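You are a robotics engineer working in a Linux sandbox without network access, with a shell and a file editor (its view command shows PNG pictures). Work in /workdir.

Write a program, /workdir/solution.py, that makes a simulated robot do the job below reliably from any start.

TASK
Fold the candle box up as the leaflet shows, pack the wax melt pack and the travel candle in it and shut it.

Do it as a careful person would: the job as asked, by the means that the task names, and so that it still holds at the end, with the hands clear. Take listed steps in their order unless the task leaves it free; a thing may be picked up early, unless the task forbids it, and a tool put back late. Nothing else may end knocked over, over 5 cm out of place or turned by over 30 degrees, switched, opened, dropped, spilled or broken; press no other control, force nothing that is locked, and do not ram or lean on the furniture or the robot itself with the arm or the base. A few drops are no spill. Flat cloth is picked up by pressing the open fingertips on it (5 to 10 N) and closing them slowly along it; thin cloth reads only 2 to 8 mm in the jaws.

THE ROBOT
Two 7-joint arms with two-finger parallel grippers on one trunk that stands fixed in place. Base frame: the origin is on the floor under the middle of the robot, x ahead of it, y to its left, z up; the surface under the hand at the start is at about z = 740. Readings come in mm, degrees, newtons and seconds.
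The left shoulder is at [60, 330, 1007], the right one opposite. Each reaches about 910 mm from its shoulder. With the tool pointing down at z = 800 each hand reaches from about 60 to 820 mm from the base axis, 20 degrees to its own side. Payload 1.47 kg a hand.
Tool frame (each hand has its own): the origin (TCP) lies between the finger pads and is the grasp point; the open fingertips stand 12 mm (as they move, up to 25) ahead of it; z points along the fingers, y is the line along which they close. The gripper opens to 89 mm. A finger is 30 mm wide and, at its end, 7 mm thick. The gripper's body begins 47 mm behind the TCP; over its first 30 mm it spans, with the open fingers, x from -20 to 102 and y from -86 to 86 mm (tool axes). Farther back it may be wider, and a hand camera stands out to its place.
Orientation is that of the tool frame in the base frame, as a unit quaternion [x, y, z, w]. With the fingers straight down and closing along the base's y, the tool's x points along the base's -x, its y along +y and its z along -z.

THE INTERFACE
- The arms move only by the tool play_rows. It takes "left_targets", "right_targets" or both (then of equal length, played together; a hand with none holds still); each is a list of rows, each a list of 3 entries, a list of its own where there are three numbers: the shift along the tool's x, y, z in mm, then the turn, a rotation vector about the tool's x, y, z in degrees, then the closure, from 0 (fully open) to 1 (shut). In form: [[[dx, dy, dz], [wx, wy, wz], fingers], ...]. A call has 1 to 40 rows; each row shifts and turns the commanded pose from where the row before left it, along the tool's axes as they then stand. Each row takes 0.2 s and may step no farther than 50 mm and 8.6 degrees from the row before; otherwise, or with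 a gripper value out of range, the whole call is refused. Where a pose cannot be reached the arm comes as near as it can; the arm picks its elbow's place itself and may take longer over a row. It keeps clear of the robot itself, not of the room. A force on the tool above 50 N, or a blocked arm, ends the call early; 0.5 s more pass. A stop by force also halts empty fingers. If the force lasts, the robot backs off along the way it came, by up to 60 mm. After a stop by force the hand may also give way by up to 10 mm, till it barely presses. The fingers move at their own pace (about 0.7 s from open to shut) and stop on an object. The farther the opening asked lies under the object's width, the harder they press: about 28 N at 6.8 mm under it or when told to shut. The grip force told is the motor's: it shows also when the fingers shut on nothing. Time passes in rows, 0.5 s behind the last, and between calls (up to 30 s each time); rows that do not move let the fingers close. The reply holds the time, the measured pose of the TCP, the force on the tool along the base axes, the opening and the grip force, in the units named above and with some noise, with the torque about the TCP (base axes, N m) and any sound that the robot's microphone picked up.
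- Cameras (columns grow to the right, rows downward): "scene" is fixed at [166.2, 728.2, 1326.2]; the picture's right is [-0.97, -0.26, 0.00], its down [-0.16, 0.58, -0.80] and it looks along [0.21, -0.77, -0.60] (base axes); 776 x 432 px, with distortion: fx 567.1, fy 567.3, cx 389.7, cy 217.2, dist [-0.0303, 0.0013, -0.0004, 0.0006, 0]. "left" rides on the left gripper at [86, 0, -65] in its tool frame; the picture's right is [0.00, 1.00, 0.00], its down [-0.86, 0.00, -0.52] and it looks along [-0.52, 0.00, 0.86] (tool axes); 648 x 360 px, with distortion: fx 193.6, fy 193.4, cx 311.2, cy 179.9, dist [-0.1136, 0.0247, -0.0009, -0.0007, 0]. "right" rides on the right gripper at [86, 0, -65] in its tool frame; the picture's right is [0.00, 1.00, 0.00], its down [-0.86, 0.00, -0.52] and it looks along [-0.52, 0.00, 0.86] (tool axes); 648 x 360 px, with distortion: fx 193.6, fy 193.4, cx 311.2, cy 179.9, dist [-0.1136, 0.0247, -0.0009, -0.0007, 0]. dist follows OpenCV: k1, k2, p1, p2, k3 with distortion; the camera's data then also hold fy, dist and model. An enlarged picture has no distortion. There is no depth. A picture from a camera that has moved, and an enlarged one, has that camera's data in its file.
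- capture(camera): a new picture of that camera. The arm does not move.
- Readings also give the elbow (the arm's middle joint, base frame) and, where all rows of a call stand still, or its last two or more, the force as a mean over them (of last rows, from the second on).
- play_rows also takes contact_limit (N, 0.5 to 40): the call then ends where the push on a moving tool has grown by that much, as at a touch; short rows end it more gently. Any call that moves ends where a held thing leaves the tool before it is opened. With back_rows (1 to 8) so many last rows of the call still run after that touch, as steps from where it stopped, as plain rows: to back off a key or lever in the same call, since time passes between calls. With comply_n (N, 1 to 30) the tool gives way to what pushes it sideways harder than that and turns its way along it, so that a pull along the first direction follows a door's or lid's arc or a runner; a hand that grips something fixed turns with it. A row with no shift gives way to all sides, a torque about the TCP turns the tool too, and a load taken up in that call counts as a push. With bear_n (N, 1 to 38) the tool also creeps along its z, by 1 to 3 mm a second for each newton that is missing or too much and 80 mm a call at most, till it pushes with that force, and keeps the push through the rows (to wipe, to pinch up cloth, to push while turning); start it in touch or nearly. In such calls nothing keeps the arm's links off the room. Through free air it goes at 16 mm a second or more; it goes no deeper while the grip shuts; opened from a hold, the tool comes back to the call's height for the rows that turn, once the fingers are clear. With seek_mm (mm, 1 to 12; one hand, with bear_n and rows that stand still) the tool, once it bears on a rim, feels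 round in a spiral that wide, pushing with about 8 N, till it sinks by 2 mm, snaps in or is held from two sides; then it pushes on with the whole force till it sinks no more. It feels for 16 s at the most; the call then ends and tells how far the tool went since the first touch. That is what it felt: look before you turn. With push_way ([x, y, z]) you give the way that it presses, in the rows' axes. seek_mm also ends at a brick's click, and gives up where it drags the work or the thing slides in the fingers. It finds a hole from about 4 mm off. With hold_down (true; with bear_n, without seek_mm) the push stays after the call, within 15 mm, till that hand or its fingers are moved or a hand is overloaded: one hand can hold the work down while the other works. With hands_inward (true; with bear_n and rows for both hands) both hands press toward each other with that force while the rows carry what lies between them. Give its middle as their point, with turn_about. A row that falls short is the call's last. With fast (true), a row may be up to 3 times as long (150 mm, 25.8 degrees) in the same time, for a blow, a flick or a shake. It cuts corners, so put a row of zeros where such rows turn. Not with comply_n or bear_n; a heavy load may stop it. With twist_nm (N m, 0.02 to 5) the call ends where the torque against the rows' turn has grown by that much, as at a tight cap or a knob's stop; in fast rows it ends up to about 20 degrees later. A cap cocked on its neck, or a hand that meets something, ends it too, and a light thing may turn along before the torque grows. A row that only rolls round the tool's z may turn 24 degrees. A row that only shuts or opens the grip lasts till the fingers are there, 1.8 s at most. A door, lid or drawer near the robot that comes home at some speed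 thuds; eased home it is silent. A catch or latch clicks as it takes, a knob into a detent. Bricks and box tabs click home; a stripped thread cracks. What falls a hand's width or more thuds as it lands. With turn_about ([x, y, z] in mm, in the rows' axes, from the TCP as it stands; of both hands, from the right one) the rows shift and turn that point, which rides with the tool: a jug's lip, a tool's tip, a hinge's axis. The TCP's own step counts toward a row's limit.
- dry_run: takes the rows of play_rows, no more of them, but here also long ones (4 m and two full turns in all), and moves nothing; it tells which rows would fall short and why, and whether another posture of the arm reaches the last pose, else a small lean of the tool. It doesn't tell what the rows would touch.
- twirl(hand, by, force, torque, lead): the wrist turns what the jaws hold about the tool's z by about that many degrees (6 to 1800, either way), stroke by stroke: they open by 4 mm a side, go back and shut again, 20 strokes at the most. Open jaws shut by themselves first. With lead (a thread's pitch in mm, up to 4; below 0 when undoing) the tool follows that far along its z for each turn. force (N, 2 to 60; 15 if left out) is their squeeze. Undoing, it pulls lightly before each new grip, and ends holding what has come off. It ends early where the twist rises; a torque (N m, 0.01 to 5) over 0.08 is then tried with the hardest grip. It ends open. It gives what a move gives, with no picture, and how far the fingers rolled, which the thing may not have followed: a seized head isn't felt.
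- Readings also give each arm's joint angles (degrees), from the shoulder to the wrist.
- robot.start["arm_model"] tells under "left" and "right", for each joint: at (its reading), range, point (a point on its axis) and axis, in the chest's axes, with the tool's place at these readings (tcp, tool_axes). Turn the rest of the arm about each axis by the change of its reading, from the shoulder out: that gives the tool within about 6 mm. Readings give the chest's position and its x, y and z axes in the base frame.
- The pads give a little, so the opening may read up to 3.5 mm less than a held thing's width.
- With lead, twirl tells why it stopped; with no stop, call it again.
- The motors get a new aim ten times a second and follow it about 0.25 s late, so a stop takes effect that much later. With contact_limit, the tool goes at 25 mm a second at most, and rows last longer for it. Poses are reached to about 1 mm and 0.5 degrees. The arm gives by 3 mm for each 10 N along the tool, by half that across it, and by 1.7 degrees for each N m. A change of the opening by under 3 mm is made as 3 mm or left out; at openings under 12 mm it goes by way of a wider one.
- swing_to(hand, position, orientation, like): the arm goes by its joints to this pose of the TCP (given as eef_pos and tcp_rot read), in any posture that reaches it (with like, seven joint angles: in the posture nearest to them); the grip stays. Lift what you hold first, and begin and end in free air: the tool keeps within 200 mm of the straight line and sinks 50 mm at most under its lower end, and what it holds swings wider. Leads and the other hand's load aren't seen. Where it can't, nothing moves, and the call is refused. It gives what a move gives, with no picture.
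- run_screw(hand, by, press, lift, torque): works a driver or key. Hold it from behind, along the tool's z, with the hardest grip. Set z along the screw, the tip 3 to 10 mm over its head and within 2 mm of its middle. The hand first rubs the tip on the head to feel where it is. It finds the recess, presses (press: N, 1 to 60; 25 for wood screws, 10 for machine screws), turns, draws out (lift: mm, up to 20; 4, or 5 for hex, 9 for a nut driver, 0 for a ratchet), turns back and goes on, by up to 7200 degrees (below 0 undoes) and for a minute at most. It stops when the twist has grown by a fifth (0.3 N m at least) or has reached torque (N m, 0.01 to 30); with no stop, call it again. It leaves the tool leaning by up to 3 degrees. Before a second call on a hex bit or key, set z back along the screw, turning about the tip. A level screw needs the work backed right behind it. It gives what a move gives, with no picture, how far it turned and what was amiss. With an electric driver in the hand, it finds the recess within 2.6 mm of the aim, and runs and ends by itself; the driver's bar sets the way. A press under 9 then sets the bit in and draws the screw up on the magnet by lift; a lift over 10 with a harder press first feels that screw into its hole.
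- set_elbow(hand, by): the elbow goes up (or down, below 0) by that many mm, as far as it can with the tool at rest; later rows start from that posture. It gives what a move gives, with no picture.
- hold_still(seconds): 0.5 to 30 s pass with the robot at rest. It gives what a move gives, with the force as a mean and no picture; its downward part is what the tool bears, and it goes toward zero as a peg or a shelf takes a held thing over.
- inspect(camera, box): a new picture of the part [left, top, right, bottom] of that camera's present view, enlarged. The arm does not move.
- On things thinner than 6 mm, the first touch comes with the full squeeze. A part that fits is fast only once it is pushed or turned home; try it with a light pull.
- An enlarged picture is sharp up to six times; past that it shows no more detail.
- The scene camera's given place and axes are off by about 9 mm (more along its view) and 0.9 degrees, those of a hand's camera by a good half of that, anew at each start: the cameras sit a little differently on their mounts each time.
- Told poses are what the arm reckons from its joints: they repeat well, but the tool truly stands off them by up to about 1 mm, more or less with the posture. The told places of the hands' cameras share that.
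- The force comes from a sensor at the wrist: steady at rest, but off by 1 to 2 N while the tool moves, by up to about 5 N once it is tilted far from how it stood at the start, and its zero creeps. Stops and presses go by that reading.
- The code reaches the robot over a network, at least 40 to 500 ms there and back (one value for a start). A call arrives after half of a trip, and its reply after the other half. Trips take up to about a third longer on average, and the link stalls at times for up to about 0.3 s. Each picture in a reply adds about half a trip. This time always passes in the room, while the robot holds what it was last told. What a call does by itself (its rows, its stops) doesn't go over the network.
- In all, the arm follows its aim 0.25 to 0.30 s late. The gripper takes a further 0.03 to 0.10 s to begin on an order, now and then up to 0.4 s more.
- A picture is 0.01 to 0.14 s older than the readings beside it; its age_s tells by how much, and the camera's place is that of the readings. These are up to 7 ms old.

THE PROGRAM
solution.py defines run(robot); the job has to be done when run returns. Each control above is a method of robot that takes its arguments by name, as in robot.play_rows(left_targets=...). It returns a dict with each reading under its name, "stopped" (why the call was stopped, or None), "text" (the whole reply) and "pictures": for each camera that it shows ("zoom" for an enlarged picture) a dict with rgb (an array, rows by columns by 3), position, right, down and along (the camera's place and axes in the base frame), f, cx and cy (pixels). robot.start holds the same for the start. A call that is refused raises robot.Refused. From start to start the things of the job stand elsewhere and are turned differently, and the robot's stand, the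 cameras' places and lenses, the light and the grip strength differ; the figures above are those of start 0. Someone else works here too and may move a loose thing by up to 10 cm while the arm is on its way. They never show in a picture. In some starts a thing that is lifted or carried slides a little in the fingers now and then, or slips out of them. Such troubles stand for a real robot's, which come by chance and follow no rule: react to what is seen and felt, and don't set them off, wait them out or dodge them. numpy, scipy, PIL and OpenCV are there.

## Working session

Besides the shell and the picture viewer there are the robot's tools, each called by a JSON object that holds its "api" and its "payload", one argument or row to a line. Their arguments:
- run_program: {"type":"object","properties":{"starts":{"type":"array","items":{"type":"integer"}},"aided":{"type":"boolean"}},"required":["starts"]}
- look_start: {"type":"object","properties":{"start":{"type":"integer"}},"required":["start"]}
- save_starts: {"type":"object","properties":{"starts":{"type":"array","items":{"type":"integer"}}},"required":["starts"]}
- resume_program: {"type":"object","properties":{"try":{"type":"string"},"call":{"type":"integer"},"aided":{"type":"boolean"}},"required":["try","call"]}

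Start 0 reads:
t: 0.0
left_eef_pos: [384.5, 257.7, 1082.5]
left_tcp_rot: [0.0, 1.0, 0.0, 0.0]
left_contact_force: [0.0, 0.0, 0.0]
left_ft_torque: [0.0, 0.0, 0.0]
left_grip_width: 88.8
left_gripper_force: 0.1
left_joint angles: [45.4, -31.8, -24.0, 124.2, -12.4, 85.4, -154.3]
left_elbow: [-4.9, 426.1, 1281.1]
right_eef_pos: [462.7, -26.5, 1008.5]
right_tcp_rot: [0.0, 1.0, 0.0, 0.001]
right_contact_force: [0.0, 0.0, 0.0]
right_ft_torque: [0.0, 0.0, 0.0]
right_grip_width: 88.8
right_gripper_force: 0.0
right_joint angles: [21.1, 5.4, 16.6, 103.9, -1.7, 70.9, -141.8]
right_elbow: [127.1, -288.1, 1294.0]
chest position: [0.1, 0.1, 1007.1]
chest axes: [[1.0, 0.0004, 0.0], [-0.0004, 1.0, 0.0], [0.0, 0.0, 1.0]]
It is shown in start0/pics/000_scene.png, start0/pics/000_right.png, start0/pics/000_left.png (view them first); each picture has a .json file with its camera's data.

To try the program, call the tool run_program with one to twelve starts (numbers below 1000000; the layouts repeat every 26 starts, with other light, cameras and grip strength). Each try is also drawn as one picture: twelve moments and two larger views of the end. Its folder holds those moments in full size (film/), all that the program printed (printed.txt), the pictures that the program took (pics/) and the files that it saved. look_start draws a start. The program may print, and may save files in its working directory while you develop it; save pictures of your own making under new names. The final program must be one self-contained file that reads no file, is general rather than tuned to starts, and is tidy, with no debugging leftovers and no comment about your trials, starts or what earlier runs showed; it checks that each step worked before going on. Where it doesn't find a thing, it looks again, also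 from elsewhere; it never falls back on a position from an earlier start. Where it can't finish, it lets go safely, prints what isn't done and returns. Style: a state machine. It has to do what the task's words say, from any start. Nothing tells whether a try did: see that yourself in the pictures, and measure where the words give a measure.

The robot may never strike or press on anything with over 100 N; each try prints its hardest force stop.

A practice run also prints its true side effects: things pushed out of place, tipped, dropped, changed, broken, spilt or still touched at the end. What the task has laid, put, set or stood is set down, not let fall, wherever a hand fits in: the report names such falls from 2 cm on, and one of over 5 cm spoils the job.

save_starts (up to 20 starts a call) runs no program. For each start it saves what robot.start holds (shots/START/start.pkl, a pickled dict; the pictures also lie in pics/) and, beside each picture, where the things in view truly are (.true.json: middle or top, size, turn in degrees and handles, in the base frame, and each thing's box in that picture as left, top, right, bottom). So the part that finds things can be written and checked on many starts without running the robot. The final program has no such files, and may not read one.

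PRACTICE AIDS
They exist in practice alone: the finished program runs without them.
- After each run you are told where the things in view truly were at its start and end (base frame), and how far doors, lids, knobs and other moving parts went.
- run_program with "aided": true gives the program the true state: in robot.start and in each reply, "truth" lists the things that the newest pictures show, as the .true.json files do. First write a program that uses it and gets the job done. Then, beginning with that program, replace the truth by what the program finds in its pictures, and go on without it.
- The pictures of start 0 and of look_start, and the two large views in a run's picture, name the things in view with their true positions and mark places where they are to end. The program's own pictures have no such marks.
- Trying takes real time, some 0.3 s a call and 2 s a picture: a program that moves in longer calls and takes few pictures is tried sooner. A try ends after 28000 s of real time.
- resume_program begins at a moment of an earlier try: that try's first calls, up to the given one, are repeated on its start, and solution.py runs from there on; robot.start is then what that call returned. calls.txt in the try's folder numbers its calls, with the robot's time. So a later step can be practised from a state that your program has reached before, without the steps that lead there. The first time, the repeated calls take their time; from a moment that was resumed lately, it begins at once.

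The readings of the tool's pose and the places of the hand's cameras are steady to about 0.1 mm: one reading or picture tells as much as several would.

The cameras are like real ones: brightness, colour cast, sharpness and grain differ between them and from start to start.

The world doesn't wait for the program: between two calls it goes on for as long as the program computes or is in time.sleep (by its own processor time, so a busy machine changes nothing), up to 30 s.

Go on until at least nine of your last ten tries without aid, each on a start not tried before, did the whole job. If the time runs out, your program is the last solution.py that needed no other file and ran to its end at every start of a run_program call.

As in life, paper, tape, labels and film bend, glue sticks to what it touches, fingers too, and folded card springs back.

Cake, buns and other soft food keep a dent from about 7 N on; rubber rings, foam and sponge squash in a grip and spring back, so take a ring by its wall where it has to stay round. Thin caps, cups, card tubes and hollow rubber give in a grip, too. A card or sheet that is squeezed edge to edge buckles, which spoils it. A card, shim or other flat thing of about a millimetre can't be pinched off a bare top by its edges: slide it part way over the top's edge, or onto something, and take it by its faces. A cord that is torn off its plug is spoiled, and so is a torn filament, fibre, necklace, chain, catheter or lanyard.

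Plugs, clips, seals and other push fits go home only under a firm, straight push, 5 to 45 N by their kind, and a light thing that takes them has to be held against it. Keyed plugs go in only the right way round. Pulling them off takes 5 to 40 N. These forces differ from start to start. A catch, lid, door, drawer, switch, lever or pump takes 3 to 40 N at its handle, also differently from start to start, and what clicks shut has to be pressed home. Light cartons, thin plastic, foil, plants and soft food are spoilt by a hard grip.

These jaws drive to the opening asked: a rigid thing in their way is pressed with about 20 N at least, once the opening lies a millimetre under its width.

```bash
cd /workdir; ls -laR . | head -60; cat start0/pics/*.json; nproc; free -g; python3 -c "import numpy, scipy, cv2, PIL; print(numpy.__version__, scipy.__version__, cv2.__version__, PIL.__version__)"; pip list 2>/dev/null
```

```text
.:
total 16
drwxr-xr-x  4 agent agent 4096 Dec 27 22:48 .
drwxr-xr-x 22 root  root  4096 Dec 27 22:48 ..
drwxr-xr-x  2 agent agent 4096 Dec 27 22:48 pics
drwxr-xr-x  3 agent agent 4096 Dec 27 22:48 start0

./pics:
total 8
drwxr-xr-x 2 agent agent 4096 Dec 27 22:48 .
drwxr-xr-x 4 agent agent 4096 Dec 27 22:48 ..

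./start0:
total 12
drwxr-xr-x 3 agent agent 4096 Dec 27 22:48 .
drwxr-xr-x 4 agent agent 4096 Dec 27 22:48 ..
drwxr-xr-x 2 agent agent 4096 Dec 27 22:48 pics

./start0/pics:
total 1236
drwxr-xr-x 2 agent agent   4096 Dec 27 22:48 .
drwxr-xr-x 3 agent agent   4096 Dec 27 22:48 ..
-rw-r--r-- 1 agent agent    274 Jan  1  1970 000_left.json
-rw-r--r-- 1 agent agent 344958 Jan  1  1970 000_left.png
-rw-r--r-- 1 agent agent    274 Jan  1  1970 000_right.json
-rw-r--r-- 1 agent agent 344986 Jan  1  1970 000_right.png
-rw-r--r-- 1 agent agent    276 Jan  1  1970 000_scene.json
-rw-r--r-- 1 agent agent 546781 Jan  1  1970 000_scene.png
{"position": [299.2, 257.7, 1146.8], "right": [-0.0021, 1.0, -0.0009], "down": [0.8557, 0.0022, 0.5176], "along": [0.5176, 0.0003, -0.8557], "f": 193.6, "cx": 311.2, "cy": 179.9, "fy": 193.4, "dist": [-0.1136, 0.0247, -0.0009, -0.0007, 0], "model": "radial", "age_s": 0.033}{"position": [376.5, -26.5, 1073.0], "right": [-0.0017, 1.0, -0.0002], "down": [0.8553, 0.0016, 0.5181], "along": [0.5181, 0.0007, -0.8553], "f": 193.6, "cx": 311.2, "cy": 179.9, "fy": 193.4, "dist": [-0.1136, 0.0247, -0.0009, -0.0007, 0], "model": "radial", "age_s": 0.052}{"position": [166.2, 728.2, 1326.2], "right": [-0.9651, -0.2617, 0.0], "down": [-0.1573, 0.5799, -0.7993], "along": [0.2092, -0.7715, -0.6009], "f": 567.1, "cx": 389.7, "cy": 217.2, "fy": 567.3, "dist": [-0.0303, 0.0013, -0.0004, 0.0006, 0], "model": "radial", "age_s": 0.053}2
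               total        used        free      shared  buff/cache   available
Mem:               3           0           3           0           0           3
Swap:              0           0           0
2.3.5 1.16.1 4.12.0 12.3.0
```

View /workdir/start0/pics/000_scene.png

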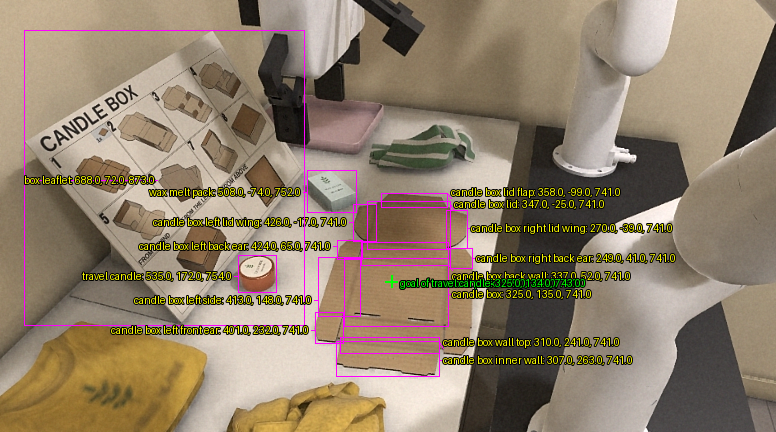

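View /workdir/start0/pics/000_right.png

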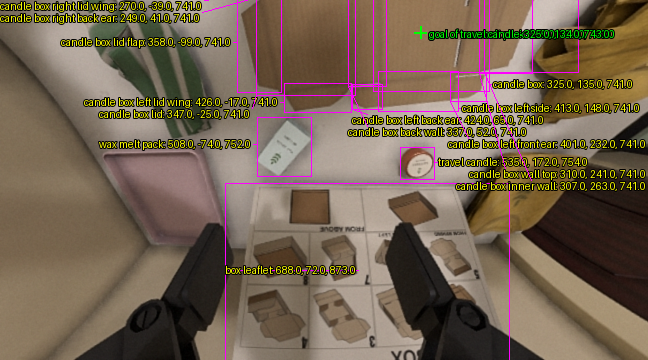

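View /workdir/start0/pics/000_left.png

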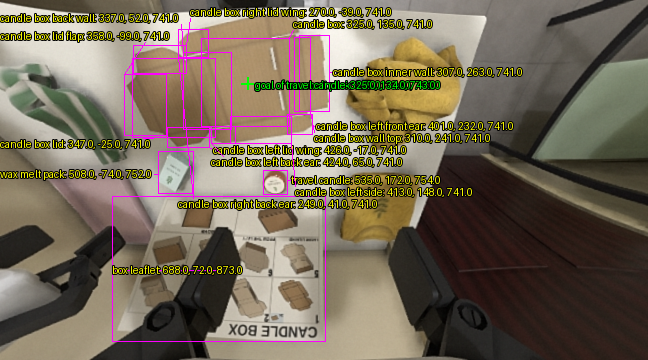

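{"api": "save_starts", "payload": {
  "starts": [0,1,2,3,4,5,6,7,8,9,10,11,12]
}}

```text
shots/0: start.pkl, pics/000_scene.true.json, pics/000_right.true.json, pics/000_left.true.json
shots/1: start.pkl, pics/000_scene.true.json, pics/000_right.true.json, pics/000_left.true.json
shots/2: start.pkl, pics/000_scene.true.json, pics/000_right.true.json, pics/000_left.true.json
shots/3: start.pkl, pics/000_scene.true.json, pics/000_right.true.json, pics/000_left.true.json
shots/4: start.pkl, pics/000_scene.true.json, pics/000_right.true.json, pics/000_left.true.json
shots/5: start.pkl, pics/000_scene.true.json, pics/000_right.true.json, pics/000_left.true.json
shots/6: start.pkl, pics/000_scene.true.json, pics/000_right.true.json, pics/000_left.true.json
shots/7: start.pkl, pics/000_scene.true.json, pics/000_right.true.json, pics/000_left.true.json
shots/8: start.pkl, pics/000_scene.true.json, pics/000_right.true.json, pics/000_left.true.json
shots/9: start.pkl, pics/000_scene.true.json, pics/000_right.true.json, pics/000_left.true.json
shots/10: start.pkl, pics/000_scene.true.json, pics/000_right.true.json, pics/000_left.true.json
shots/11: start.pkl, pics/000_scene.true.json, pics/000_right.true.json, pics/000_left.true.json
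shots/12: start.pkl, pics/000_scene.true.json, pics/000_right.true.json, pics/000_left.true.json
```

```bash
cd /workdir; ls -R shots | head -40; cat shots/0/pics/*scene*.true.json 2>/dev/null | head -300
```

```text
shots:
0
1
10
11
12
2
3
4
5
6
7
8
9

shots/0:
pics
start.pkl

shots/0/pics:
000_left.json
000_left.png
000_left.true.json
000_right.json
000_right.png
000_right.true.json
000_scene.json
000_scene.png
000_scene.true.json

shots/1:
pics
start.pkl

shots/1/pics:
000_left.json
000_left.png
000_left.true.json
000_right.json
000_right.png
{"time_s": 0.0, "things": [{"name": "candle box", "centre": [325.0, 135.0, 741.0], "size": [138.0, 128.0, 3.0], "yaw": -172.0, "tilt": 0, "foot_top_z": [740.0, 743.0], "box": [344, 258, 448, 326]}, {"name": "wax melt pack", "centre": [508.0, -74.0, 752.0], "size": [50.0, 92.0, 24.0], "yaw": -130.0, "tilt": 0, "foot_top_z": [740.0, 764.0], "box": [307, 170, 356, 212]}, {"name": "candle box inside", "top": [325.0, 134.0, 743.0], "size": [111.0, 91.0], "yaw": -172.0}, {"name": "travel candle", "centre": [535.0, 172.0, 754.0], "size": [54.0, 54.0, 28.0], "yaw": -81.0, "tilt": 0, "foot_top_z": [740.0, 768.0], "box": [238, 255, 276, 292]}, {"name": "candle box left lid wing", "centre": [426.0, -17.0, 741.0], "handles": [[436.0, -24.0, 741.0]], "moves": "turns", "axis": [0.14, -0.99, 0.0], "pivot": [411.0, -17.0, 741.0], "now": 0.0, "shut_open": [90.0, 0.0], "box": [353, 204, 376, 241]}, {"name": "candle box left back ear", "centre": [424.0, 65.0, 741.0], "handles": [[418.0, 48.0, 741.0]], "moves": "turns", "axis": [-0.99, -0.14, 0.0], "pivot": [422.0, 88.0, 741.0], "now": 0.0, "shut_open": [90.0, 0.0], "box": [337, 240, 362, 259]}, {"name": "candle box lid", "centre": [347.0, -25.0, 741.0], "moves": "turns", "axis": [-0.99, -0.14, 0.0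], "pivot": [339.0, 33.0, 741.0], "now": -0.0, "shut_open": [90.0, 0.0], "box": [367, 201, 450, 249]}, {"name": "candle box lid flap", "centre": [358.0, -99.0, 741.0], "handles": [[359.0, -106.0, 741.0]], "moves": "turns", "axis": [-0.99, -0.14, 0.0], "pivot": [356.0, -84.0, 741.0], "now": 0.0, "shut_open": [90.0, 0.0], "box": [381, 193, 447, 207]}, {"name": "box leaflet", "centre": [688.0, 72.0, 873.0], "size": [420.0, 193.0, 265.0], "yaw": -91.0, "tilt": 0, "foot_top_z": [740.0, 1005.0], "box": [24, 30, 304, 325]}, {"name": "candle box back wall", "centre": [337.0, 52.0, 741.0], "moves": "turns", "axis": [-0.99, -0.14, 0.0], "pivot": [334.0, 72.0, 741.0], "now": -0.0, "shut_open": [90.0, 0.0], "box": [361, 242, 448, 265]}, {"name": "candle box left side", "centre": [413.0, 148.0, 741.0], "moves": "turns", "axis": [0.14, -0.99, 0.0], "pivot": [393.0, 145.0, 741.0], "now": -0.0, "shut_open": [90.0, 0.0], "box": [318, 257, 360, 316]}, {"name": "candle box right lid wing", "centre": [270.0, -39.0, 741.0], "handles": [[262.0, -48.0, 741.0]], "moves": "turns", "axis": [-0.14, 0.99, 0.0], "pivot": [284.0, -35.0, 741.0], "now": 0.0, "shut_open": [90.0, 0.0], "box": [446, 210, 467, 248]}, {"name": "candle box left front ear", "centre": [401.0, 232.0, 741.0], "handles": [[390.0, 249.0, 741.0]], "moves": "turns", "axis": [0.99, 0.14, 0.0], "pivot": [405.0, 208.0, 741.0], "now": -0.0, "shut_open": [90.0, 0.0], "box": [315, 312, 343, 343]}, {"name": "candle box right back ear", "centre": [249.0, 41.0, 741.0], "handles": [[255.0, 25.0, 741.0]], "moves": "turns", "axis": [-0.99, -0.14, 0.0], "pivot": [245.0, 63.0, 741.0], "now": 0.0, "shut_open": [90.0, 0.0], "box": [450, 248, 472, 268]}, {"name": "candle box wall top", "centre": [310.0, 241.0, 741.0], "moves": "turns", "axis": [0.99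, 0.14, 0.0], "pivot": [310.0, 237.0, 741.0], "now": 0.0, "shut_open": [90.0, 0.0], "box": [340, 337, 439, 353]}, {"name": "candle box inner wall", "centre": [307.0, 263.0, 741.0], "handles": [[305.0, 274.0, 741.0]], "moves": "turns", "axis": [0.99, 0.14, 0.0], "pivot": [310.0, 244.0, 741.0], "now": 0.0, "shut_open": [90.0, 0.0], "box": [336, 341, 439, 376]}]}
```

{"api": "save_starts", "payload": {
  "starts": [13,14,15,16,17,18,19,20,21,22,23,24,25]
}}

```text
shots/13: start.pkl, pics/000_scene.true.json, pics/000_right.true.json, pics/000_left.true.json
shots/14: start.pkl, pics/000_scene.true.json, pics/000_right.true.json, pics/000_left.true.json
shots/15: start.pkl, pics/000_scene.true.json, pics/000_right.true.json, pics/000_left.true.json
shots/16: start.pkl, pics/000_scene.true.json, pics/000_right.true.json, pics/000_left.true.json
shots/17: start.pkl, pics/000_scene.true.json, pics/000_right.true.json, pics/000_left.true.json
shots/18: start.pkl, pics/000_scene.true.json, pics/000_right.true.json, pics/000_left.true.json
shots/19: start.pkl, pics/000_scene.true.json, pics/000_right.true.json, pics/000_left.true.json
shots/20: start.pkl, pics/000_scene.true.json, pics/000_right.true.json, pics/000_left.true.json
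shots/21: start.pkl, pics/000_scene.true.json, pics/000_right.true.json, pics/000_left.true.json
shots/22: start.pkl, pics/000_scene.true.json, pics/000_right.true.json, pics/000_left.true.json
shots/23: start.pkl, pics/000_scene.true.json, pics/000_right.true.json, pics/000_left.true.json
shots/24: start.pkl, pics/000_scene.true.json, pics/000_right.true.json, pics/000_left.true.json
shots/25: start.pkl, pics/000_scene.true.json, pics/000_right.true.json, pics/000_left.true.json
```

```bash
cd /workdir; cat > /tmp/a.py <<'E'
import pickle, json, numpy as np
s=pickle.load(open('shots/0/start.pkl','rb'))
for k,v in s.items():
    if k=='pictures':
        for c,p in v.items(): print(c,{a:(b if a!='rgb' else b.shape) for a,b in p.items()})
    else: print(k,repr(v))
for c in ['scene','left','right']:
    print(c)
    for t in json.load(open(f'shots/0/pics/000_{c}.true.json'))['things']: print('  ',t)
E
python3 /tmp/a.py
```

```text
stopped None
text 't: 0.0\nleft_eef_pos: [384.5, 257.7, 1082.5]\nleft_tcp_rot: [0.0, 1.0, 0.0, 0.0]\nleft_contact_force: [0.0, 0.0, 0.0]\nleft_ft_torque: [0.0, 0.0, 0.0]\nleft_grip_width: 88.8\nleft_gripper_force: 0.1\nleft_joint angles: [45.4, -31.8, -24.0, 124.2, -12.4, 85.4, -154.3]\nleft_elbow: [-4.9, 426.1, 1281.1]\nright_eef_pos: [462.7, -26.5, 1008.5]\nright_tcp_rot: [0.0, 1.0, 0.0, 0.001]\nright_contact_force: [0.0, 0.0, 0.0]\nright_ft_torque: [0.0, 0.0, 0.0]\nright_grip_width: 88.8\nright_gripper_force: 0.0\nright_joint angles: [21.1, 5.4, 16.6, 103.9, -1.7, 70.9, -141.8]\nright_elbow: [127.1, -288.1, 1294.0]\nchest position: [0.1, 0.1, 1007.1]\nchest axes: [[1.0, 0.0004, 0.0], [-0.0004, 1.0, 0.0], [0.0, 0.0, 1.0]]'
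t 0.0
left_eef_pos [384.5, 257.7, 1082.5]
left_tcp_rot [0.0, 1.0, 0.0, 0.0]
left_contact_force [0.0, 0.0, 0.0]
left_ft_torque [0.0, 0.0, 0.0]
left_grip_width 88.8
left_gripper_force 0.1
left_joint angles [45.4, -31.8, -24.0, 124.2, -12.4, 85.4, -154.3]
left_elbow [-4.9, 426.1, 1281.1]
right_eef_pos [462.7, -26.5, 1008.5]
right_tcp_rot [0.0, 1.0, 0.0, 0.001]
right_contact_force [0.0, 0.0, 0.0]
right_ft_torque [0.0, 0.0, 0.0]
right_grip_width 88.8
right_gripper_force 0.0
right_joint angles [21.1, 5.4, 16.6, 103.9, -1.7, 70.9, -141.8]
right_elbow [127.1, -288.1, 1294.0]
chest position [0.1, 0.1, 1007.1]
chest axes [[1.0, 0.0004, 0.0], [-0.0004, 1.0, 0.0], [0.0, 0.0, 1.0]]
scene {'position': array([ 166.2,  728.2, 1326.2]), 'right': array([-0.9651, -0.2617,  0.    ]), 'down': array([-0.1573,  0.5799, -0.7993]), 'along': array([ 0.2092, -0.7715, -0.6009]), 'f': 567.1, 'cx': 389.7, 'cy': 217.2, 'fy': 567.3, 'dist': array([-0.0303,  0.0013, -0.0004,  0.0006,  0.    ]), 'model': 'radial', 'age_s': 0.053, 'rgb': (432, 776, 3)}
right {'position': array([ 376.5,  -26.5, 1073. ]), 'right': array([-1.7e-03,  1.0e+00, -2.0e-04]), 'down': array([0.8553, 0.0016, 0.5181]), 'along': array([ 5.181e-01,  7.000e-04, -8.553e-01]), 'f': 193.6, 'cx': 311.2, 'cy': 179.9, 'fy': 193.4, 'dist': array([-0.1136,  0.0247, -0.0009, -0.0007,  0.    ]), 'model': 'radial', 'age_s': 0.052, 'rgb': (360, 648, 3)}
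left {'position': array([ 299.2,  257.7, 1146.8]), 'right': array([-2.1e-03,  1.0e+00, -9.0e-04]), 'down': array([0.8557, 0.0022, 0.5176]), 'along': array([ 5.176e-01,  3.000e-04, -8.557e-01]), 'f': 193.6, 'cx': 311.2, 'cy': 179.9, 'fy': 193.4, 'dist': array([-0.1136,  0.0247, -0.0009, -0.0007,  0.    ]), 'model': 'radial', 'age_s': 0.033, 'rgb': (360, 648, 3)}
arm_model {'left': {'at': [45.4, -31.76, -24.04, 124.2, -12.42, 85.38, -154.33], 'range': [[-175.0, 175.0], [-116.0, 118.0], [-175.0, 175.0], [-3.0, 181.0], [-175.0, 175.0], [-95.0, 178.0], [-175.0, 175.0]], 'point': [[60.0, 330.0, 0.0], [60.0, 330.0, 0.0], [-48.3, 439.8, 249.1], [-4.4, 425.8, 274.4], [316.0, 290.5, 322.3], [316.0, 290.5, 322.3], [384.6, 257.6, 225.3]], 'axis': [[0.0, 0.0, -1.0], [0.712, 0.7021, 0.0], [0.3696, -0.3748, -0.8503], [0.407, 0.8879, -0.2144], [-0.8986, 0.4313, 0.0803], [0.4327, 0.9015, 0.0], [-0.0001, 0.0001, 1.0]], 'slides': [False, False, False, False, False, False, False], 'tcp': [384.6, 257.6, 75.5], 'tool_axes': [[-1.0, -0.0005, -0.0001], [-0.0005, 1.0, -0.0001], [0.0001, -0.0001, -1.0]]}, 'right': {'at': [21.12, 5.41, 16.62, 103.87, -1.66, 70.89, -141.79], 'range': [[-175.0, 175.0], [-116.0, 118.0], [-175.0, 175.0], [-3.0, 181.0], [-175.0, 175.0], [-95.0, 178.0], [-175.0, 175.0]], 'point': [[60.0, -330.0, 0.0], [60.0, -330.0, 0.0], [85.8, -320.0, 291.7], [127.1, -288.0, 287.0], [402.7, -73.8, 248.4], [402.7, -73.8, 248.4], [462.5, -26.8, 151.5]], 'axis': [[0.0, 0.0, 1.0], [-0.3603, 0.9328, 0.0], [0.0879, 0.034, 0.9955], [-0.611, 0.7912, 0.027], [0.7427, 0.5847, -0.3264], [-0.6186, 0.7857, -0.0004], [0.001, 0.0004, -1.0]], 'slides': [False, False, False, False, False, False, False], 'tcp': [462.7, -26.7, 1.7], 'tool_axes': [[-1.0, -0.0001, -0.001], [-0.0001, 1.0, 0.0004], [0.001,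 0.0004, -1.0]]}}
scene
   {'name': 'candle box', 'centre': [325.0, 135.0, 741.0], 'size': [138.0, 128.0, 3.0], 'yaw': -172.0, 'tilt': 0, 'foot_top_z': [740.0, 743.0], 'box': [344, 258, 448, 326]}
   {'name': 'wax melt pack', 'centre': [508.0, -74.0, 752.0], 'size': [50.0, 92.0, 24.0], 'yaw': -130.0, 'tilt': 0, 'foot_top_z': [740.0, 764.0], 'box': [307, 170, 356, 212]}
   {'name': 'candle box inside', 'top': [325.0, 134.0, 743.0], 'size': [111.0, 91.0], 'yaw': -172.0}
   {'name': 'travel candle', 'centre': [535.0, 172.0, 754.0], 'size': [54.0, 54.0, 28.0], 'yaw': -81.0, 'tilt': 0, 'foot_top_z': [740.0, 768.0], 'box': [238, 255, 276, 292]}
   {'name': 'candle box left lid wing', 'centre': [426.0, -17.0, 741.0], 'handles': [[436.0, -24.0, 741.0]], 'moves': 'turns', 'axis': [0.14, -0.99, 0.0], 'pivot': [411.0, -17.0, 741.0], 'now': 0.0, 'shut_open': [90.0, 0.0], 'box': [353, 204, 376, 241]}
   {'name': 'candle box left back ear', 'centre': [424.0, 65.0, 741.0], 'handles': [[418.0, 48.0, 741.0]], 'moves': 'turns', 'axis': [-0.99, -0.14, 0.0], 'pivot': [422.0, 88.0, 741.0], 'now': 0.0, 'shut_open': [90.0, 0.0], 'box': [337, 240, 362, 259]}
   {'name': 'candle box lid', 'centre': [347.0, -25.0, 741.0], 'moves': 'turns', 'axis': [-0.99, -0.14, 0.0], 'pivot': [339.0, 33.0, 741.0], 'now': -0.0, 'shut_open': [90.0, 0.0], 'box': [367, 201, 450, 249]}
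   {'name': 'candle box lid flap', 'centre': [358.0, -99.0, 741.0], 'handles': [[359.0, -106.0, 741.0]], 'moves': 'turns', 'axis': [-0.99, -0.14, 0.0], 'pivot': [356.0, -84.0, 741.0], 'now': 0.0, 'shut_open': [90.0, 0.0], 'box': [381, 193, 447, 207]}
   {'name': 'box leaflet', 'centre': [688.0, 72.0, 873.0], 'size': [420.0, 193.0, 265.0], 'yaw': -91.0, 'tilt': 0, 'foot_top_z': [740.0, 1005.0], 'box': [24, 30, 304, 325]}
   {'name': 'candle box back wall', 'centre': [337.0, 52.0, 741.0], 'moves': 'turns', 'axis': [-0.99, -0.14, 0.0], 'pivot': [334.0, 72.0, 741.0], 'now': -0.0, 'shut_open': [90.0, 0.0], 'box': [361, 242, 448, 265]}
   {'name': 'candle box left side', 'centre': [413.0, 148.0, 741.0], 'moves': 'turns', 'axis': [0.14, -0.99, 0.0], 'pivot': [393.0, 145.0, 741.0], 'now': -0.0, 'shut_open': [90.0, 0.0], 'box': [318, 257, 360, 316]}
   {'name': 'candle box right lid wing', 'centre': [270.0, -39.0, 741.0], 'handles': [[262.0, -48.0, 741.0]], 'moves': 'turns', 'axis': [-0.14, 0.99, 0.0], 'pivot': [284.0, -35.0, 741.0], 'now': 0.0, 'shut_open': [90.0, 0.0], 'box': [446, 210, 467, 248]}
   {'name': 'candle box left front ear', 'centre': [401.0, 232.0, 741.0], 'handles': [[390.0, 249.0, 741.0]], 'moves': 'turns', 'axis': [0.99, 0.14, 0.0], 'pivot': [405.0, 208.0, 741.0], 'now': -0.0, 'shut_open': [90.0, 0.0], 'box': [315, 312, 343, 343]}
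   {'name': 'candle box right back ear', 'centre': [249.0, 41.0, 741.0], 'handles': [[255.0, 25.0, 741.0]], 'moves': 'turns', 'axis': [-0.99, -0.14, 0.0], 'pivot': [245.0, 63.0, 741.0], 'now': 0.0, 'shut_open': [90.0, 0.0], 'box': [450, 248, 472, 268]}
   {'name': 'candle box wall top', 'centre': [310.0, 241.0, 741.0], 'moves': 'turns', 'axis': [0.99, 0.14, 0.0], 'pivot': [310.0, 237.0, 741.0], 'now': 0.0, 'shut_open': [90.0, 0.0], 'box': [340, 337, 439, 353]}
   {'name': 'candle box inner wall', 'centre': [307.0, 263.0, 741.0], 'handles': [[305.0, 274.0, 741.0]], 'moves': 'turns', 'axis': [0.99, 0.14, 0.0], 'pivot': [310.0, 244.0, 741.0], 'now': 0.0, 'shut_open': [90.0, 0.0], 'box': [336, 341, 439, 376]}
left
   {'name': 'candle box', 'centre': [325.0, 135.0, 741.0], 'size': [138.0, 128.0, 3.0], 'yaw': -172.0, 'tilt': 0, 'foot_top_z': [740.0, 743.0], 'box': [201, 38, 289, 126]}
   {'name': 'wax melt pack', 'centre': [508.0, -74.0, 752.0], 'size': [50.0, 92.0, 24.0], 'yaw': -130.0, 'tilt': 0, 'foot_top_z': [740.0, 764.0], 'box': [158, 151, 193, 193]}
   {'name': 'candle box inside', 'top': [325.0, 134.0, 743.0], 'size': [111.0, 91.0], 'yaw': -172.0}
   {'name': 'travel candle', 'centre': [535.0, 172.0, 754.0], 'size': [54.0, 54.0, 28.0], 'yaw': -81.0, 'tilt': 0, 'foot_top_z': [740.0, 768.0], 'box': [263, 170, 287, 194]}
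   {'name': 'candle box left lid wing', 'centre': [426.0, -17.0, 741.0], 'handles': [[436.0, -24.0, 741.0]], 'moves': 'turns', 'axis': [0.14, -0.99, 0.0], 'pivot': [411.0, -17.0, 741.0], 'now': 0.0, 'shut_open': [90.0, 0.0], 'box': [167, 127, 209, 147]}
   {'name': 'candle box left back ear', 'centre': [424.0, 65.0, 741.0], 'handles': [[418.0, 48.0, 741.0]], 'moves': 'turns', 'axis': [-0.99, -0.14, 0.0], 'pivot': [422.0, 88.0, 741.0], 'now': 0.0, 'shut_open': [90.0, 0.0], 'box': [211, 126, 235, 143]}
   {'name': 'candle box lid', 'centre': [347.0, -25.0, 741.0], 'moves': 'turns', 'axis': [-0.99, -0.14, 0.0], 'pivot': [339.0, 33.0, 741.0], 'now': -0.0, 'shut_open': [90.0, 0.0], 'box': [132, 58, 215, 137]}
   {'name': 'candle box lid flap', 'centre': [358.0, -99.0, 741.0], 'handles': [[359.0, -106.0, 741.0]], 'moves': 'turns', 'axis': [-0.99, -0.14, 0.0], 'pivot': [356.0, -84.0, 741.0], 'now': 0.0, 'shut_open': [90.0, 0.0], 'box': [124, 74, 166, 135]}
   {'name': 'box leaflet', 'centre': [688.0, 72.0, 873.0], 'size': [420.0, 193.0, 265.0], 'yaw': -91.0, 'tilt': 0, 'foot_top_z': [740.0, 1005.0], 'box': [112, 196, 325, 341]}
   {'name': 'candle box back wall', 'centre': [337.0, 52.0, 741.0], 'moves': 'turns', 'axis': [-0.99, -0.14, 0.0], 'pivot': [334.0, 72.0, 741.0], 'now': -0.0, 'shut_open': [90.0, 0.0], 'box': [183, 52, 231, 129]}
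   {'name': 'candle box left side', 'centre': [413.0, 148.0, 741.0], 'moves': 'turns', 'axis': [0.14, -0.99, 0.0], 'pivot': [393.0, 145.0, 741.0], 'now': -0.0, 'shut_open': [90.0, 0.0], 'box': [230, 116, 291, 143]}
   {'name': 'candle box right lid wing', 'centre': [270.0, -39.0, 741.0], 'handles': [[262.0, -48.0, 741.0]], 'moves': 'turns', 'axis': [-0.14, 0.99, 0.0], 'pivot': [284.0, -35.0, 741.0], 'now': 0.0, 'shut_open': [90.0, 0.0], 'box': [133, 45, 186, 73]}
   {'name': 'candle box left front ear', 'centre': [401.0, 232.0, 741.0], 'handles': [[390.0, 249.0, 741.0]], 'moves': 'turns', 'axis': [0.99, 0.14, 0.0], 'pivot': [405.0, 208.0, 741.0], 'now': -0.0, 'shut_open': [90.0, 0.0], 'box': [287, 114, 312, 134]}
   {'name': 'candle box right back ear', 'centre': [249.0, 41.0, 741.0], 'handles': [[255.0, 25.0, 741.0]], 'moves': 'turns', 'axis': [-0.99, -0.14, 0.0], 'pivot': [245.0, 63.0, 741.0], 'now': 0.0, 'shut_open': [90.0, 0.0], 'box': [178, 29, 208, 57]}
   {'name': 'candle box wall top', 'centre': [310.0, 241.0, 741.0], 'moves': 'turns', 'axis': [0.99, 0.14, 0.0], 'pivot': [310.0, 237.0, 741.0], 'now': 0.0, 'shut_open': [90.0, 0.0], 'box': [294, 37, 310, 111]}
   {'name': 'candle box inner wall', 'centre': [307.0, 263.0, 741.0], 'handles': [[305.0, 274.0, 741.0]], 'moves': 'turns', 'axis': [0.99, 0.14, 0.0], 'pivot': [310.0, 244.0, 741.0], 'now': 0.0, 'shut_open': [90.0, 0.0], 'box': [299, 35, 329, 111]}
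right
   {'name': 'candle box', 'centre': [325.0, 135.0, 741.0], 'size': [138.0, 128.0, 3.0], 'yaw': -172.0, 'tilt': 0, 'foot_top_z': [740.0, 743.0], 'box': [373, -53, 489, 91]}
   {'name': 'wax melt pack', 'centre': [508.0, -74.0, 752.0], 'size': [50.0, 92.0, 24.0], 'yaw': -130.0, 'tilt': 0, 'foot_top_z': [740.0, 764.0], 'box': [257, 117, 311, 176]}
   {'name': 'candle box inside', 'top': [325.0, 134.0, 743.0], 'size': [111.0, 91.0], 'yaw': -172.0}
   {'name': 'travel candle', 'centre': [535.0, 172.0, 754.0], 'size': [54.0, 54.0, 28.0], 'yaw': -81.0, 'tilt': 0, 'foot_top_z': [740.0, 768.0], 'box': [400, 147, 434, 179]}
   {'name': 'candle box left lid wing', 'centre': [426.0, -17.0, 741.0], 'handles': [[436.0, -24.0, 741.0]], 'moves': 'turns', 'axis': [0.14, -0.99, 0.0], 'pivot': [411.0, -17.0, 741.0], 'now': 0.0, 'shut_open': [90.0, 0.0], 'box': [284, 83, 351, 112]}
   {'name': 'candle box left back ear', 'centre': [424.0, 65.0, 741.0], 'handles': [[418.0, 48.0, 741.0]], 'moves': 'turns', 'axis': [-0.99, -0.14, 0.0], 'pivot': [422.0, 88.0, 741.0], 'now': 0.0, 'shut_open': [90.0, 0.0], 'box': [352, 84, 382, 109]}
   {'name': 'candle box lid', 'centre': [347.0, -25.0, 741.0], 'moves': 'turns', 'axis': [-0.99, -0.14, 0.0], 'pivot': [339.0, 33.0, 741.0], 'now': -0.0, 'shut_open': [90.0, 0.0], 'box': [256, -22, 355, 95]}
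   {'name': 'candle box lid flap', 'centre': [358.0, -99.0, 741.0], 'handles': [[359.0, -106.0, 741.0]], 'moves': 'turns', 'axis': [-0.99, -0.14, 0.0], 'pivot': [356.0, -84.0, 741.0], 'now': 0.0, 'shut_open': [90.0, 0.0], 'box': [237, -2, 281, 92]}
   {'name': 'box leaflet', 'centre': [688.0, 72.0, 873.0], 'size': [420.0, 193.0, 265.0], 'yaw': -91.0, 'tilt': 0, 'foot_top_z': [740.0, 1005.0], 'box': [225, 183, 509, 363]}
   {'name': 'candle box back wall', 'centre': [337.0, 52.0, 741.0], 'moves': 'turns', 'axis': [-0.99, -0.14, 0.0], 'pivot': [334.0, 72.0, 741.0], 'now': -0.0, 'shut_open': [90.0, 0.0], 'box': [348, -32, 386, 86]}
   {'name': 'candle box left side', 'centre': [413.0, 148.0, 741.0], 'moves': 'turns', 'axis': [0.14, -0.99, 0.0], 'pivot': [393.0, 145.0, 741.0], 'now': -0.0, 'shut_open': [90.0, 0.0], 'box': [378, 71, 458, 111]}
   {'name': 'candle box right lid wing', 'centre': [270.0, -39.0, 741.0], 'handles': [[262.0, -48.0, 741.0]], 'moves': 'turns', 'axis': [-0.14, 0.99, 0.0], 'pivot': [284.0, -35.0, 741.0], 'now': 0.0, 'shut_open': [90.0, 0.0], 'box': [265, -48, 345, -7]}
   {'name': 'candle box left front ear', 'centre': [401.0, 232.0, 741.0], 'handles': [[390.0, 249.0, 741.0]], 'moves': 'turns', 'axis': [0.99, 0.14, 0.0], 'pivot': [405.0, 208.0, 741.0], 'now': -0.0, 'shut_open': [90.0, 0.0], 'box': [450, 72, 486, 101]}
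   {'name': 'candle box right back ear', 'centre': [249.0, 41.0, 741.0], 'handles': [[255.0, 25.0, 741.0]], 'moves': 'turns', 'axis': [-0.99, -0.14, 0.0], 'pivot': [245.0, 63.0, 741.0], 'now': 0.0, 'shut_open': [90.0, 0.0], 'box': [344, -59, 384, -27]}
   {'name': 'candle box wall top', 'centre': [310.0, 241.0, 741.0], 'moves': 'turns', 'axis': [0.99, 0.14, 0.0], 'pivot': [310.0, 237.0, 741.0], 'now': 0.0, 'shut_open': [90.0, 0.0], 'box': [479, -64, 532, 73]}
   {'name': 'candle box inner wall', 'centre': [307.0, 263.0, 741.0], 'handles': [[305.0, 274.0, 741.0]], 'moves': 'turns', 'axis': [0.99, 0.14, 0.0], 'pivot': [310.0, 244.0, 741.0], 'now': 0.0, 'shut_open': [90.0, 0.0], 'box': [484, -79, 578, 72]}
```

```bash
cd /workdir; cat > /tmp/a.py <<'E'
import pickle, json, numpy as np, cv2
for i in range(26):
    s=pickle.load(open(f'shots/{i}/start.pkl','rb'))
    T={}
    for c in ['scene','left','right']:
        for t in json.load(open(f'shots/{i}/pics/000_{c}.true.json'))['things']: T[t['name']]=t
    def f(n):
        t=T.get(n)
        return '%s %s %s'%([int(x) for x in t['centre']],[int(x) for x in t['size']],t['yaw']) if t else None
    print(i,'box',f('candle box'),'| wax',f('wax melt pack'),'| can',f('travel candle'),'| leaf',f('box leaflet'), len(T))
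    print('    L',s['left_eef_pos'],s['left_tcp_rot'],'R',s['right_eef_pos'],s['right_tcp_rot'],s['chest position'],s['pictures']['scene']['position'])
ims=[cv2.imread(f'shots/{i}/pics/000_scene.png') for i in range(26)]
for k in range(3):
    sub=ims[k*9:k*9+9]
    while len(sub)<9: sub.append(np.zeros_like(ims[0]))
    m=np.vstack([np.hstack(sub[r*3:r*3+3]) for r in range(3)])
    cv2.imwrite(f'/tmp/m{k}.png',m)
E
python3 /tmp/a.py
```

```text
0 box [325, 135, 741] [138, 128, 3] -172.0 | wax [508, -74, 752] [50, 92, 24] -130.0 | can [535, 172, 754] [54, 54, 28] -81.0 | leaf [688, 72, 873] [420, 193, 265] -91.0 16
    L [384.5, 257.7, 1082.5] [0.0, 1.0, 0.0, 0.0] R [462.7, -26.5, 1008.5] [0.0, 1.0, 0.0, 0.001] [0.1, 0.1, 1007.1] [ 166.2  728.2 1326.2]
1 box [428, 170, 741] [138, 128, 3] 177.0 | wax [539, -69, 752] [50, 92, 24] -20.0 | can [565, 193, 754] [54, 54, 28] -109.0 | leaf None 16
    L [394.2, 242.3, 1055.9] [0.0, 1.0, -0.001, 0.0] R [384.0, -75.9, 1076.4] [0.0, 1.0, 0.0, 0.0] [0.1, -0.2, 1006.9] [ 153.8   48.7 1629.5]
2 box [404, 38, 742] [138, 128, 3] 15.0 | wax [552, -231, 752] [50, 92, 24] 91.0 | can [553, 74, 754] [54, 54, 28] -53.0 | leaf None 16
    L [461.6, 181.9, 1054.6] [0.0, 1.0, 0.0, 0.0] R [367.8, -134.9, 1081.0] [0.0, 1.0, 0.001, 0.0] [-0.1, -0.0, 1007.0] [ 250.9   91.9 1714.6]
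3 box [426, 49, 742] [138, 128, 3] 174.0 | wax [608, -228, 752] [50, 92, 24] -159.0 | can [607, 34, 754] [54, 54, 28] -85.0 | leaf None 16
    L [432.7, 164.5, 1008.3] [0.0, 1.0, 0.0, 0.0] R [485.2, -216.1, 985.1] [-0.001, 1.0, 0.0, 0.0] [-0.3, -0.1, 1007.1] [ 156.  -105.3 2029.8]
4 box [486, 121, 742] [138, 128, 3] -2.0 | wax [605, -100, 752] [50, 92, 24] 6.0 | can [623, 176, 754] [54, 54, 28] -58.0 | leaf None 16
    L [369.7, 277.9, 1082.4] [0.0, 1.0, 0.001, 0.001] R [377.2, -103.7, 1077.3] [-0.001, 1.0, -0.001, 0.0] [-0.1, 0.1, 1006.8] [ 299.1   30.3 1679.1]
5 box [420, 140, 742] [138, 128, 3] -152.0 | wax [593, -189, 752] [50, 92, 24] -172.0 | can [591, 170, 754] [54, 54, 28] -70.0 | leaf None 16
    L [410.2, 214.3, 1082.5] [0.0, 1.0, 0.0, 0.0] R [435.9, -155.1, 1054.7] [-0.001, 1.0, 0.001, 0.0] [-0.0, 0.2, 1007.0] [-306.4  897.9 1236.6]
6 box [455, -68, 741] [138, 128, 3] 144.0 | wax [618, -197, 752] [50, 92, 24] 29.0 | can [613, 71, 754] [54, 54, 28] -90.0 | leaf None 16
    L [444.8, 128.0, 1016.1] [0.0, 1.0, 0.0, 0.0] R [390.7, -246.9, 1082.5] [-0.001, 1.0, -0.001, 0.001] [0.0, -0.1, 1007.1] [ 154.9 -122.5 1610.9]
7 box [319, 143, 741] [138, 128, 3] -166.0 | wax [522, -33, 752] [50, 92, 24] 166.0 | can [517, 217, 754] [54, 54, 28] -112.0 | leaf [691, 42, 873] [420, 193, 265] -92.0 15
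    L [483.3, 447.8, 1017.5] [0.0, 1.0, 0.0, 0.001] R [460.4, -48.5, 1035.1] [-0.002, 1.0, 0.0, 0.002] [-0.2, -0.2, 1007.1] [  62.6  104.4 1700.1]
8 box [436, -4, 741] [138, 128, 3] 170.0 | wax [610, -216, 752] [50, 92, 24] 137.0 | can [617, 73, 754] [54, 54, 28] -82.0 | leaf None 16
    L [425.0, 183.0, 1056.3] [-0.001, 1.0, 0.0, 0.0] R [421.1, -192.6, 1016.3] [0.0, 1.0, 0.002, 0.001] [0.3, 0.1, 1007.1] [ 147.3  -26.2 1654.6]
9 box [362, -7, 741] [138, 128, 3] 165.0 | wax [560, -187, 752] [50, 92, 24] 152.0 | can [579, 110, 754] [54, 54, 28] -65.0 | leaf [745, -69, 873] [420, 193, 265] -88.0 16
    L [365.9, 138.9, 1076.3] [0.0, 1.0, 0.0, 0.0] R [491.1, -206.4, 974.8] [0.0, 1.0, 0.0, 0.0] [0.1, 0.1, 1007.1] [ 194.8   31.4 1670.2]
10 box [365, 159, 741] [138, 128, 3] -149.0 | wax [567, -112, 752] [50, 92, 24] 60.0 | can [575, 211, 754] [54, 54, 28] -109.0 | leaf None 16
    L [437.0, 361.0, 1029.1] [0.0, 1.0, -0.001, 0.0] R [459.6, -54.3, 1010.8] [-0.001, 1.0, 0.0, 0.0] [-0.0, 0.0, 1007.0] [ 243.3  307.4 1702.2]
11 box [427, 68, 741] [138, 128, 3] -176.0 | wax [583, -178, 752] [50, 92, 24] -92.0 | can [569, 170, 754] [54, 54, 28] -93.0 | leaf None 16
    L [412.9, 209.0, 1068.9] [0.0, 1.0, 0.0, 0.001] R [435.6, -157.5, 1045.3] [-0.002, 1.0, 0.0, 0.001] [0.0, 0.0, 1006.9] [ 157.2   12.3 1653.6]
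12 box [351, 173, 741] [138, 128, 3] -172.0 | wax [539, -82, 752] [50, 92, 24] 172.0 | can [520, 173, 754] [54, 54, 28] -124.0 | leaf [697, 63, 873] [420, 193, 265] -89.0 16
    L [387.5, 358.5, 1066.2] [0.0, 1.0, 0.0, 0.0] R [462.9, -9.5, 1079.9] [0.0, 1.0, 0.0, 0.001] [-0.0, 0.1, 1006.9] [ 147.9  193.4 1687.2]
13 box [384, 93, 741] [138, 128, 3] 174.0 | wax [532, -108, 752] [50, 92, 24] 26.0 | can [548, 204, 754] [54, 54, 28] -73.0 | leaf None 16
    L [461.2, 269.6, 999.9] [0.0, 1.0, 0.0, 0.0] R [444.5, -128.9, 988.3] [0.001, 1.0, 0.0, 0.0] [-0.1, -0.0, 1007.2] [ 197.4   95.5 1669.7]
14 box [449, 88, 741] [138, 128, 3] -168.0 | wax [625, -105, 752] [50, 92, 24] -19.0 | can [626, 176, 754] [54, 54, 28] -103.0 | leaf None 16
    L [462.9, 266.9, 1020.6] [-0.001, 1.0, 0.0, 0.0] R [497.2, -107.8, 1011.5] [-0.003, 1.0, 0.0, 0.0] [0.0, -0.2, 1006.9] [ 163.4  165.1 1622.1]
15 box [452, 96, 742] [138, 128, 3] 164.0 | wax [588, -181, 752] [50, 92, 24] -165.0 | can [629, 148, 754] [54, 54, 28] -57.0 | leaf None 16
    L [452.7, 262.0, 1071.6] [0.0, 1.0, 0.001, -0.001] R [441.8, -137.7, 989.3] [0.0, 1.0, 0.0, 0.0] [-0.0, -0.1, 1007.0] [ 250.5  151.5 1663.4]
16 box [500, 71, 741] [138, 128, 3] 168.0 | wax [688, -126, 752] [50, 92, 24] 0.0 | can [683, 164, 754] [54, 54, 28] -92.0 | leaf None 16
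    L [403.5, 226.6, 1073.3] [0.0, 1.0, 0.0, 0.001] R [447.0, -119.5, 1017.0] [0.001, 1.0, -0.001, 0.0] [-0.1, 0.0, 1007.1] [ 367.6  159.7 1657. ]
17 box [496, 76, 741] [138, 128, 3] 166.0 | wax [678, -72, 752] [50, 92, 24] 152.0 | can [679, 178, 754] [54, 54, 28] -119.0 | leaf None 16
    L [389.0, 250.5, 1081.8] [0.001, 1.0, 0.0, -0.001] R [452.4, -98.5, 1018.8] [0.0, 1.0, 0.0, 0.0] [0.0, -0.0, 1007.0] [-136.6 1121.5 1761.2]
18 box [400, 145, 741] [138, 128, 3] 157.0 | wax [543, -49, 752] [50, 92, 24] 14.0 | can [568, 206, 754] [54, 54, 28] -63.0 | leaf None 16
    L [481.8, 410.0, 1009.1] [0.0, 1.0, 0.001, 0.0] R [460.2, -46.1, 985.5] [-0.001, 1.0, 0.0, 0.0] [-0.1, -0.1, 1006.8] [1.1800e+01 1.2000e+00 2.0213e+03]
19 box [326, 112, 741] [138, 128, 3] -146.0 | wax [523, -121, 752] [50, 92, 24] -86.0 | can [533, 144, 754] [54, 54, 28] -88.0 | leaf [693, 10, 873] [420, 193, 265] -89.0 15
    L [473.9, 303.5, 988.0] [0.0, 1.0, 0.0, 0.0] R [450.2, -107.8, 1003.7] [0.0, 1.0, 0.0, 0.001] [-0.0, -0.1, 1006.8] [ 179.3  238.1 1687.2]
20 box [422, 12, 741] [138, 128, 3] 5.0 | wax [611, -189, 752] [50, 92, 24] -74.0 | can [589, 127, 754] [54, 54, 28] -82.0 | leaf None 16
    L [439.3, 143.3, 1058.7] [0.002, 1.0, 0.001, 0.0] R [438.3, -148.6, 1043.0] [-0.001, 1.0, 0.0, 0.0] [0.0, -0.2, 1007.1] [ 308.6  -35.8 1712.8]
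21 box [457, 13, 741] [138, 128, 3] 164.0 | wax [615, -222, 752] [50, 92, 24] -176.0 | can [610, 94, 754] [54, 54, 28] -99.0 | leaf None 16
    L [434.6, 158.3, 1034.0] [-0.001, 1.0, -0.001, 0.001] R [400.6, -230.5, 1044.8] [-0.002, 1.0, -0.001, 0.001] [-0.1, -0.1, 1007.1] [ 317.4  -37.5 1675.8]
22 box [498, 96, 741] [138, 128, 3] 147.0 | wax [613, -71, 752] [50, 92, 24] 13.0 | can [621, 241, 754] [54, 54, 28] -96.0 | leaf None 16
    L [404.7, 224.1, 1070.5] [0.0, 1.0, 0.0, 0.0] R [385.5, -68.5, 1063.9] [0.0, 1.0, 0.0, 0.0] [-0.0, 0.1, 1006.8] [ 218.2  135.1 1611.5]
23 box [359, 74, 741] [138, 128, 3] 172.0 | wax [555, -207, 752] [50, 92, 24] 23.0 | can [558, 89, 754] [54, 54, 28] -87.0 | leaf None 15
    L [523.6, 205.4, 993.2] [0.0, 1.0, 0.0, -0.001] R [443.2, -132.6, 1058.4] [0.0, 1.0, -0.001, 0.001] [0.0, -0.1, 1006.9] [ 154.6  135.5 1673.9]
24 box [554, 69, 741] [138, 128, 3] 148.0 | wax [642, -103, 752] [50, 92, 24] -30.0 | can [676, 212, 754] [54, 54, 28] -79.0 | leaf None 16
    L [442.6, 300.2, 984.8] [-0.004, 1.0, 0.0, 0.0] R [548.9, -154.1, 973.3] [0.0, 1.0, 0.0, 0.0] [-0.0, 0.2, 1007.0] [ 396.2   72.2 1654.6]
25 box [381, 40, 742] [138, 128, 3] 19.0 | wax [552, -136, 752] [50, 92, 24] -45.0 | can [567, 142, 754] [54, 54, 28] -103.0 | leaf None 16
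    L [458.0, 238.4, 1013.0] [-0.001, 1.0, 0.0, 0.0] R [423.8, -186.6, 1015.6] [0.0, 1.0, 0.0, 0.0] [-0.0, -0.1, 1006.9] [ 180.5  -36.5 1708. ]
```

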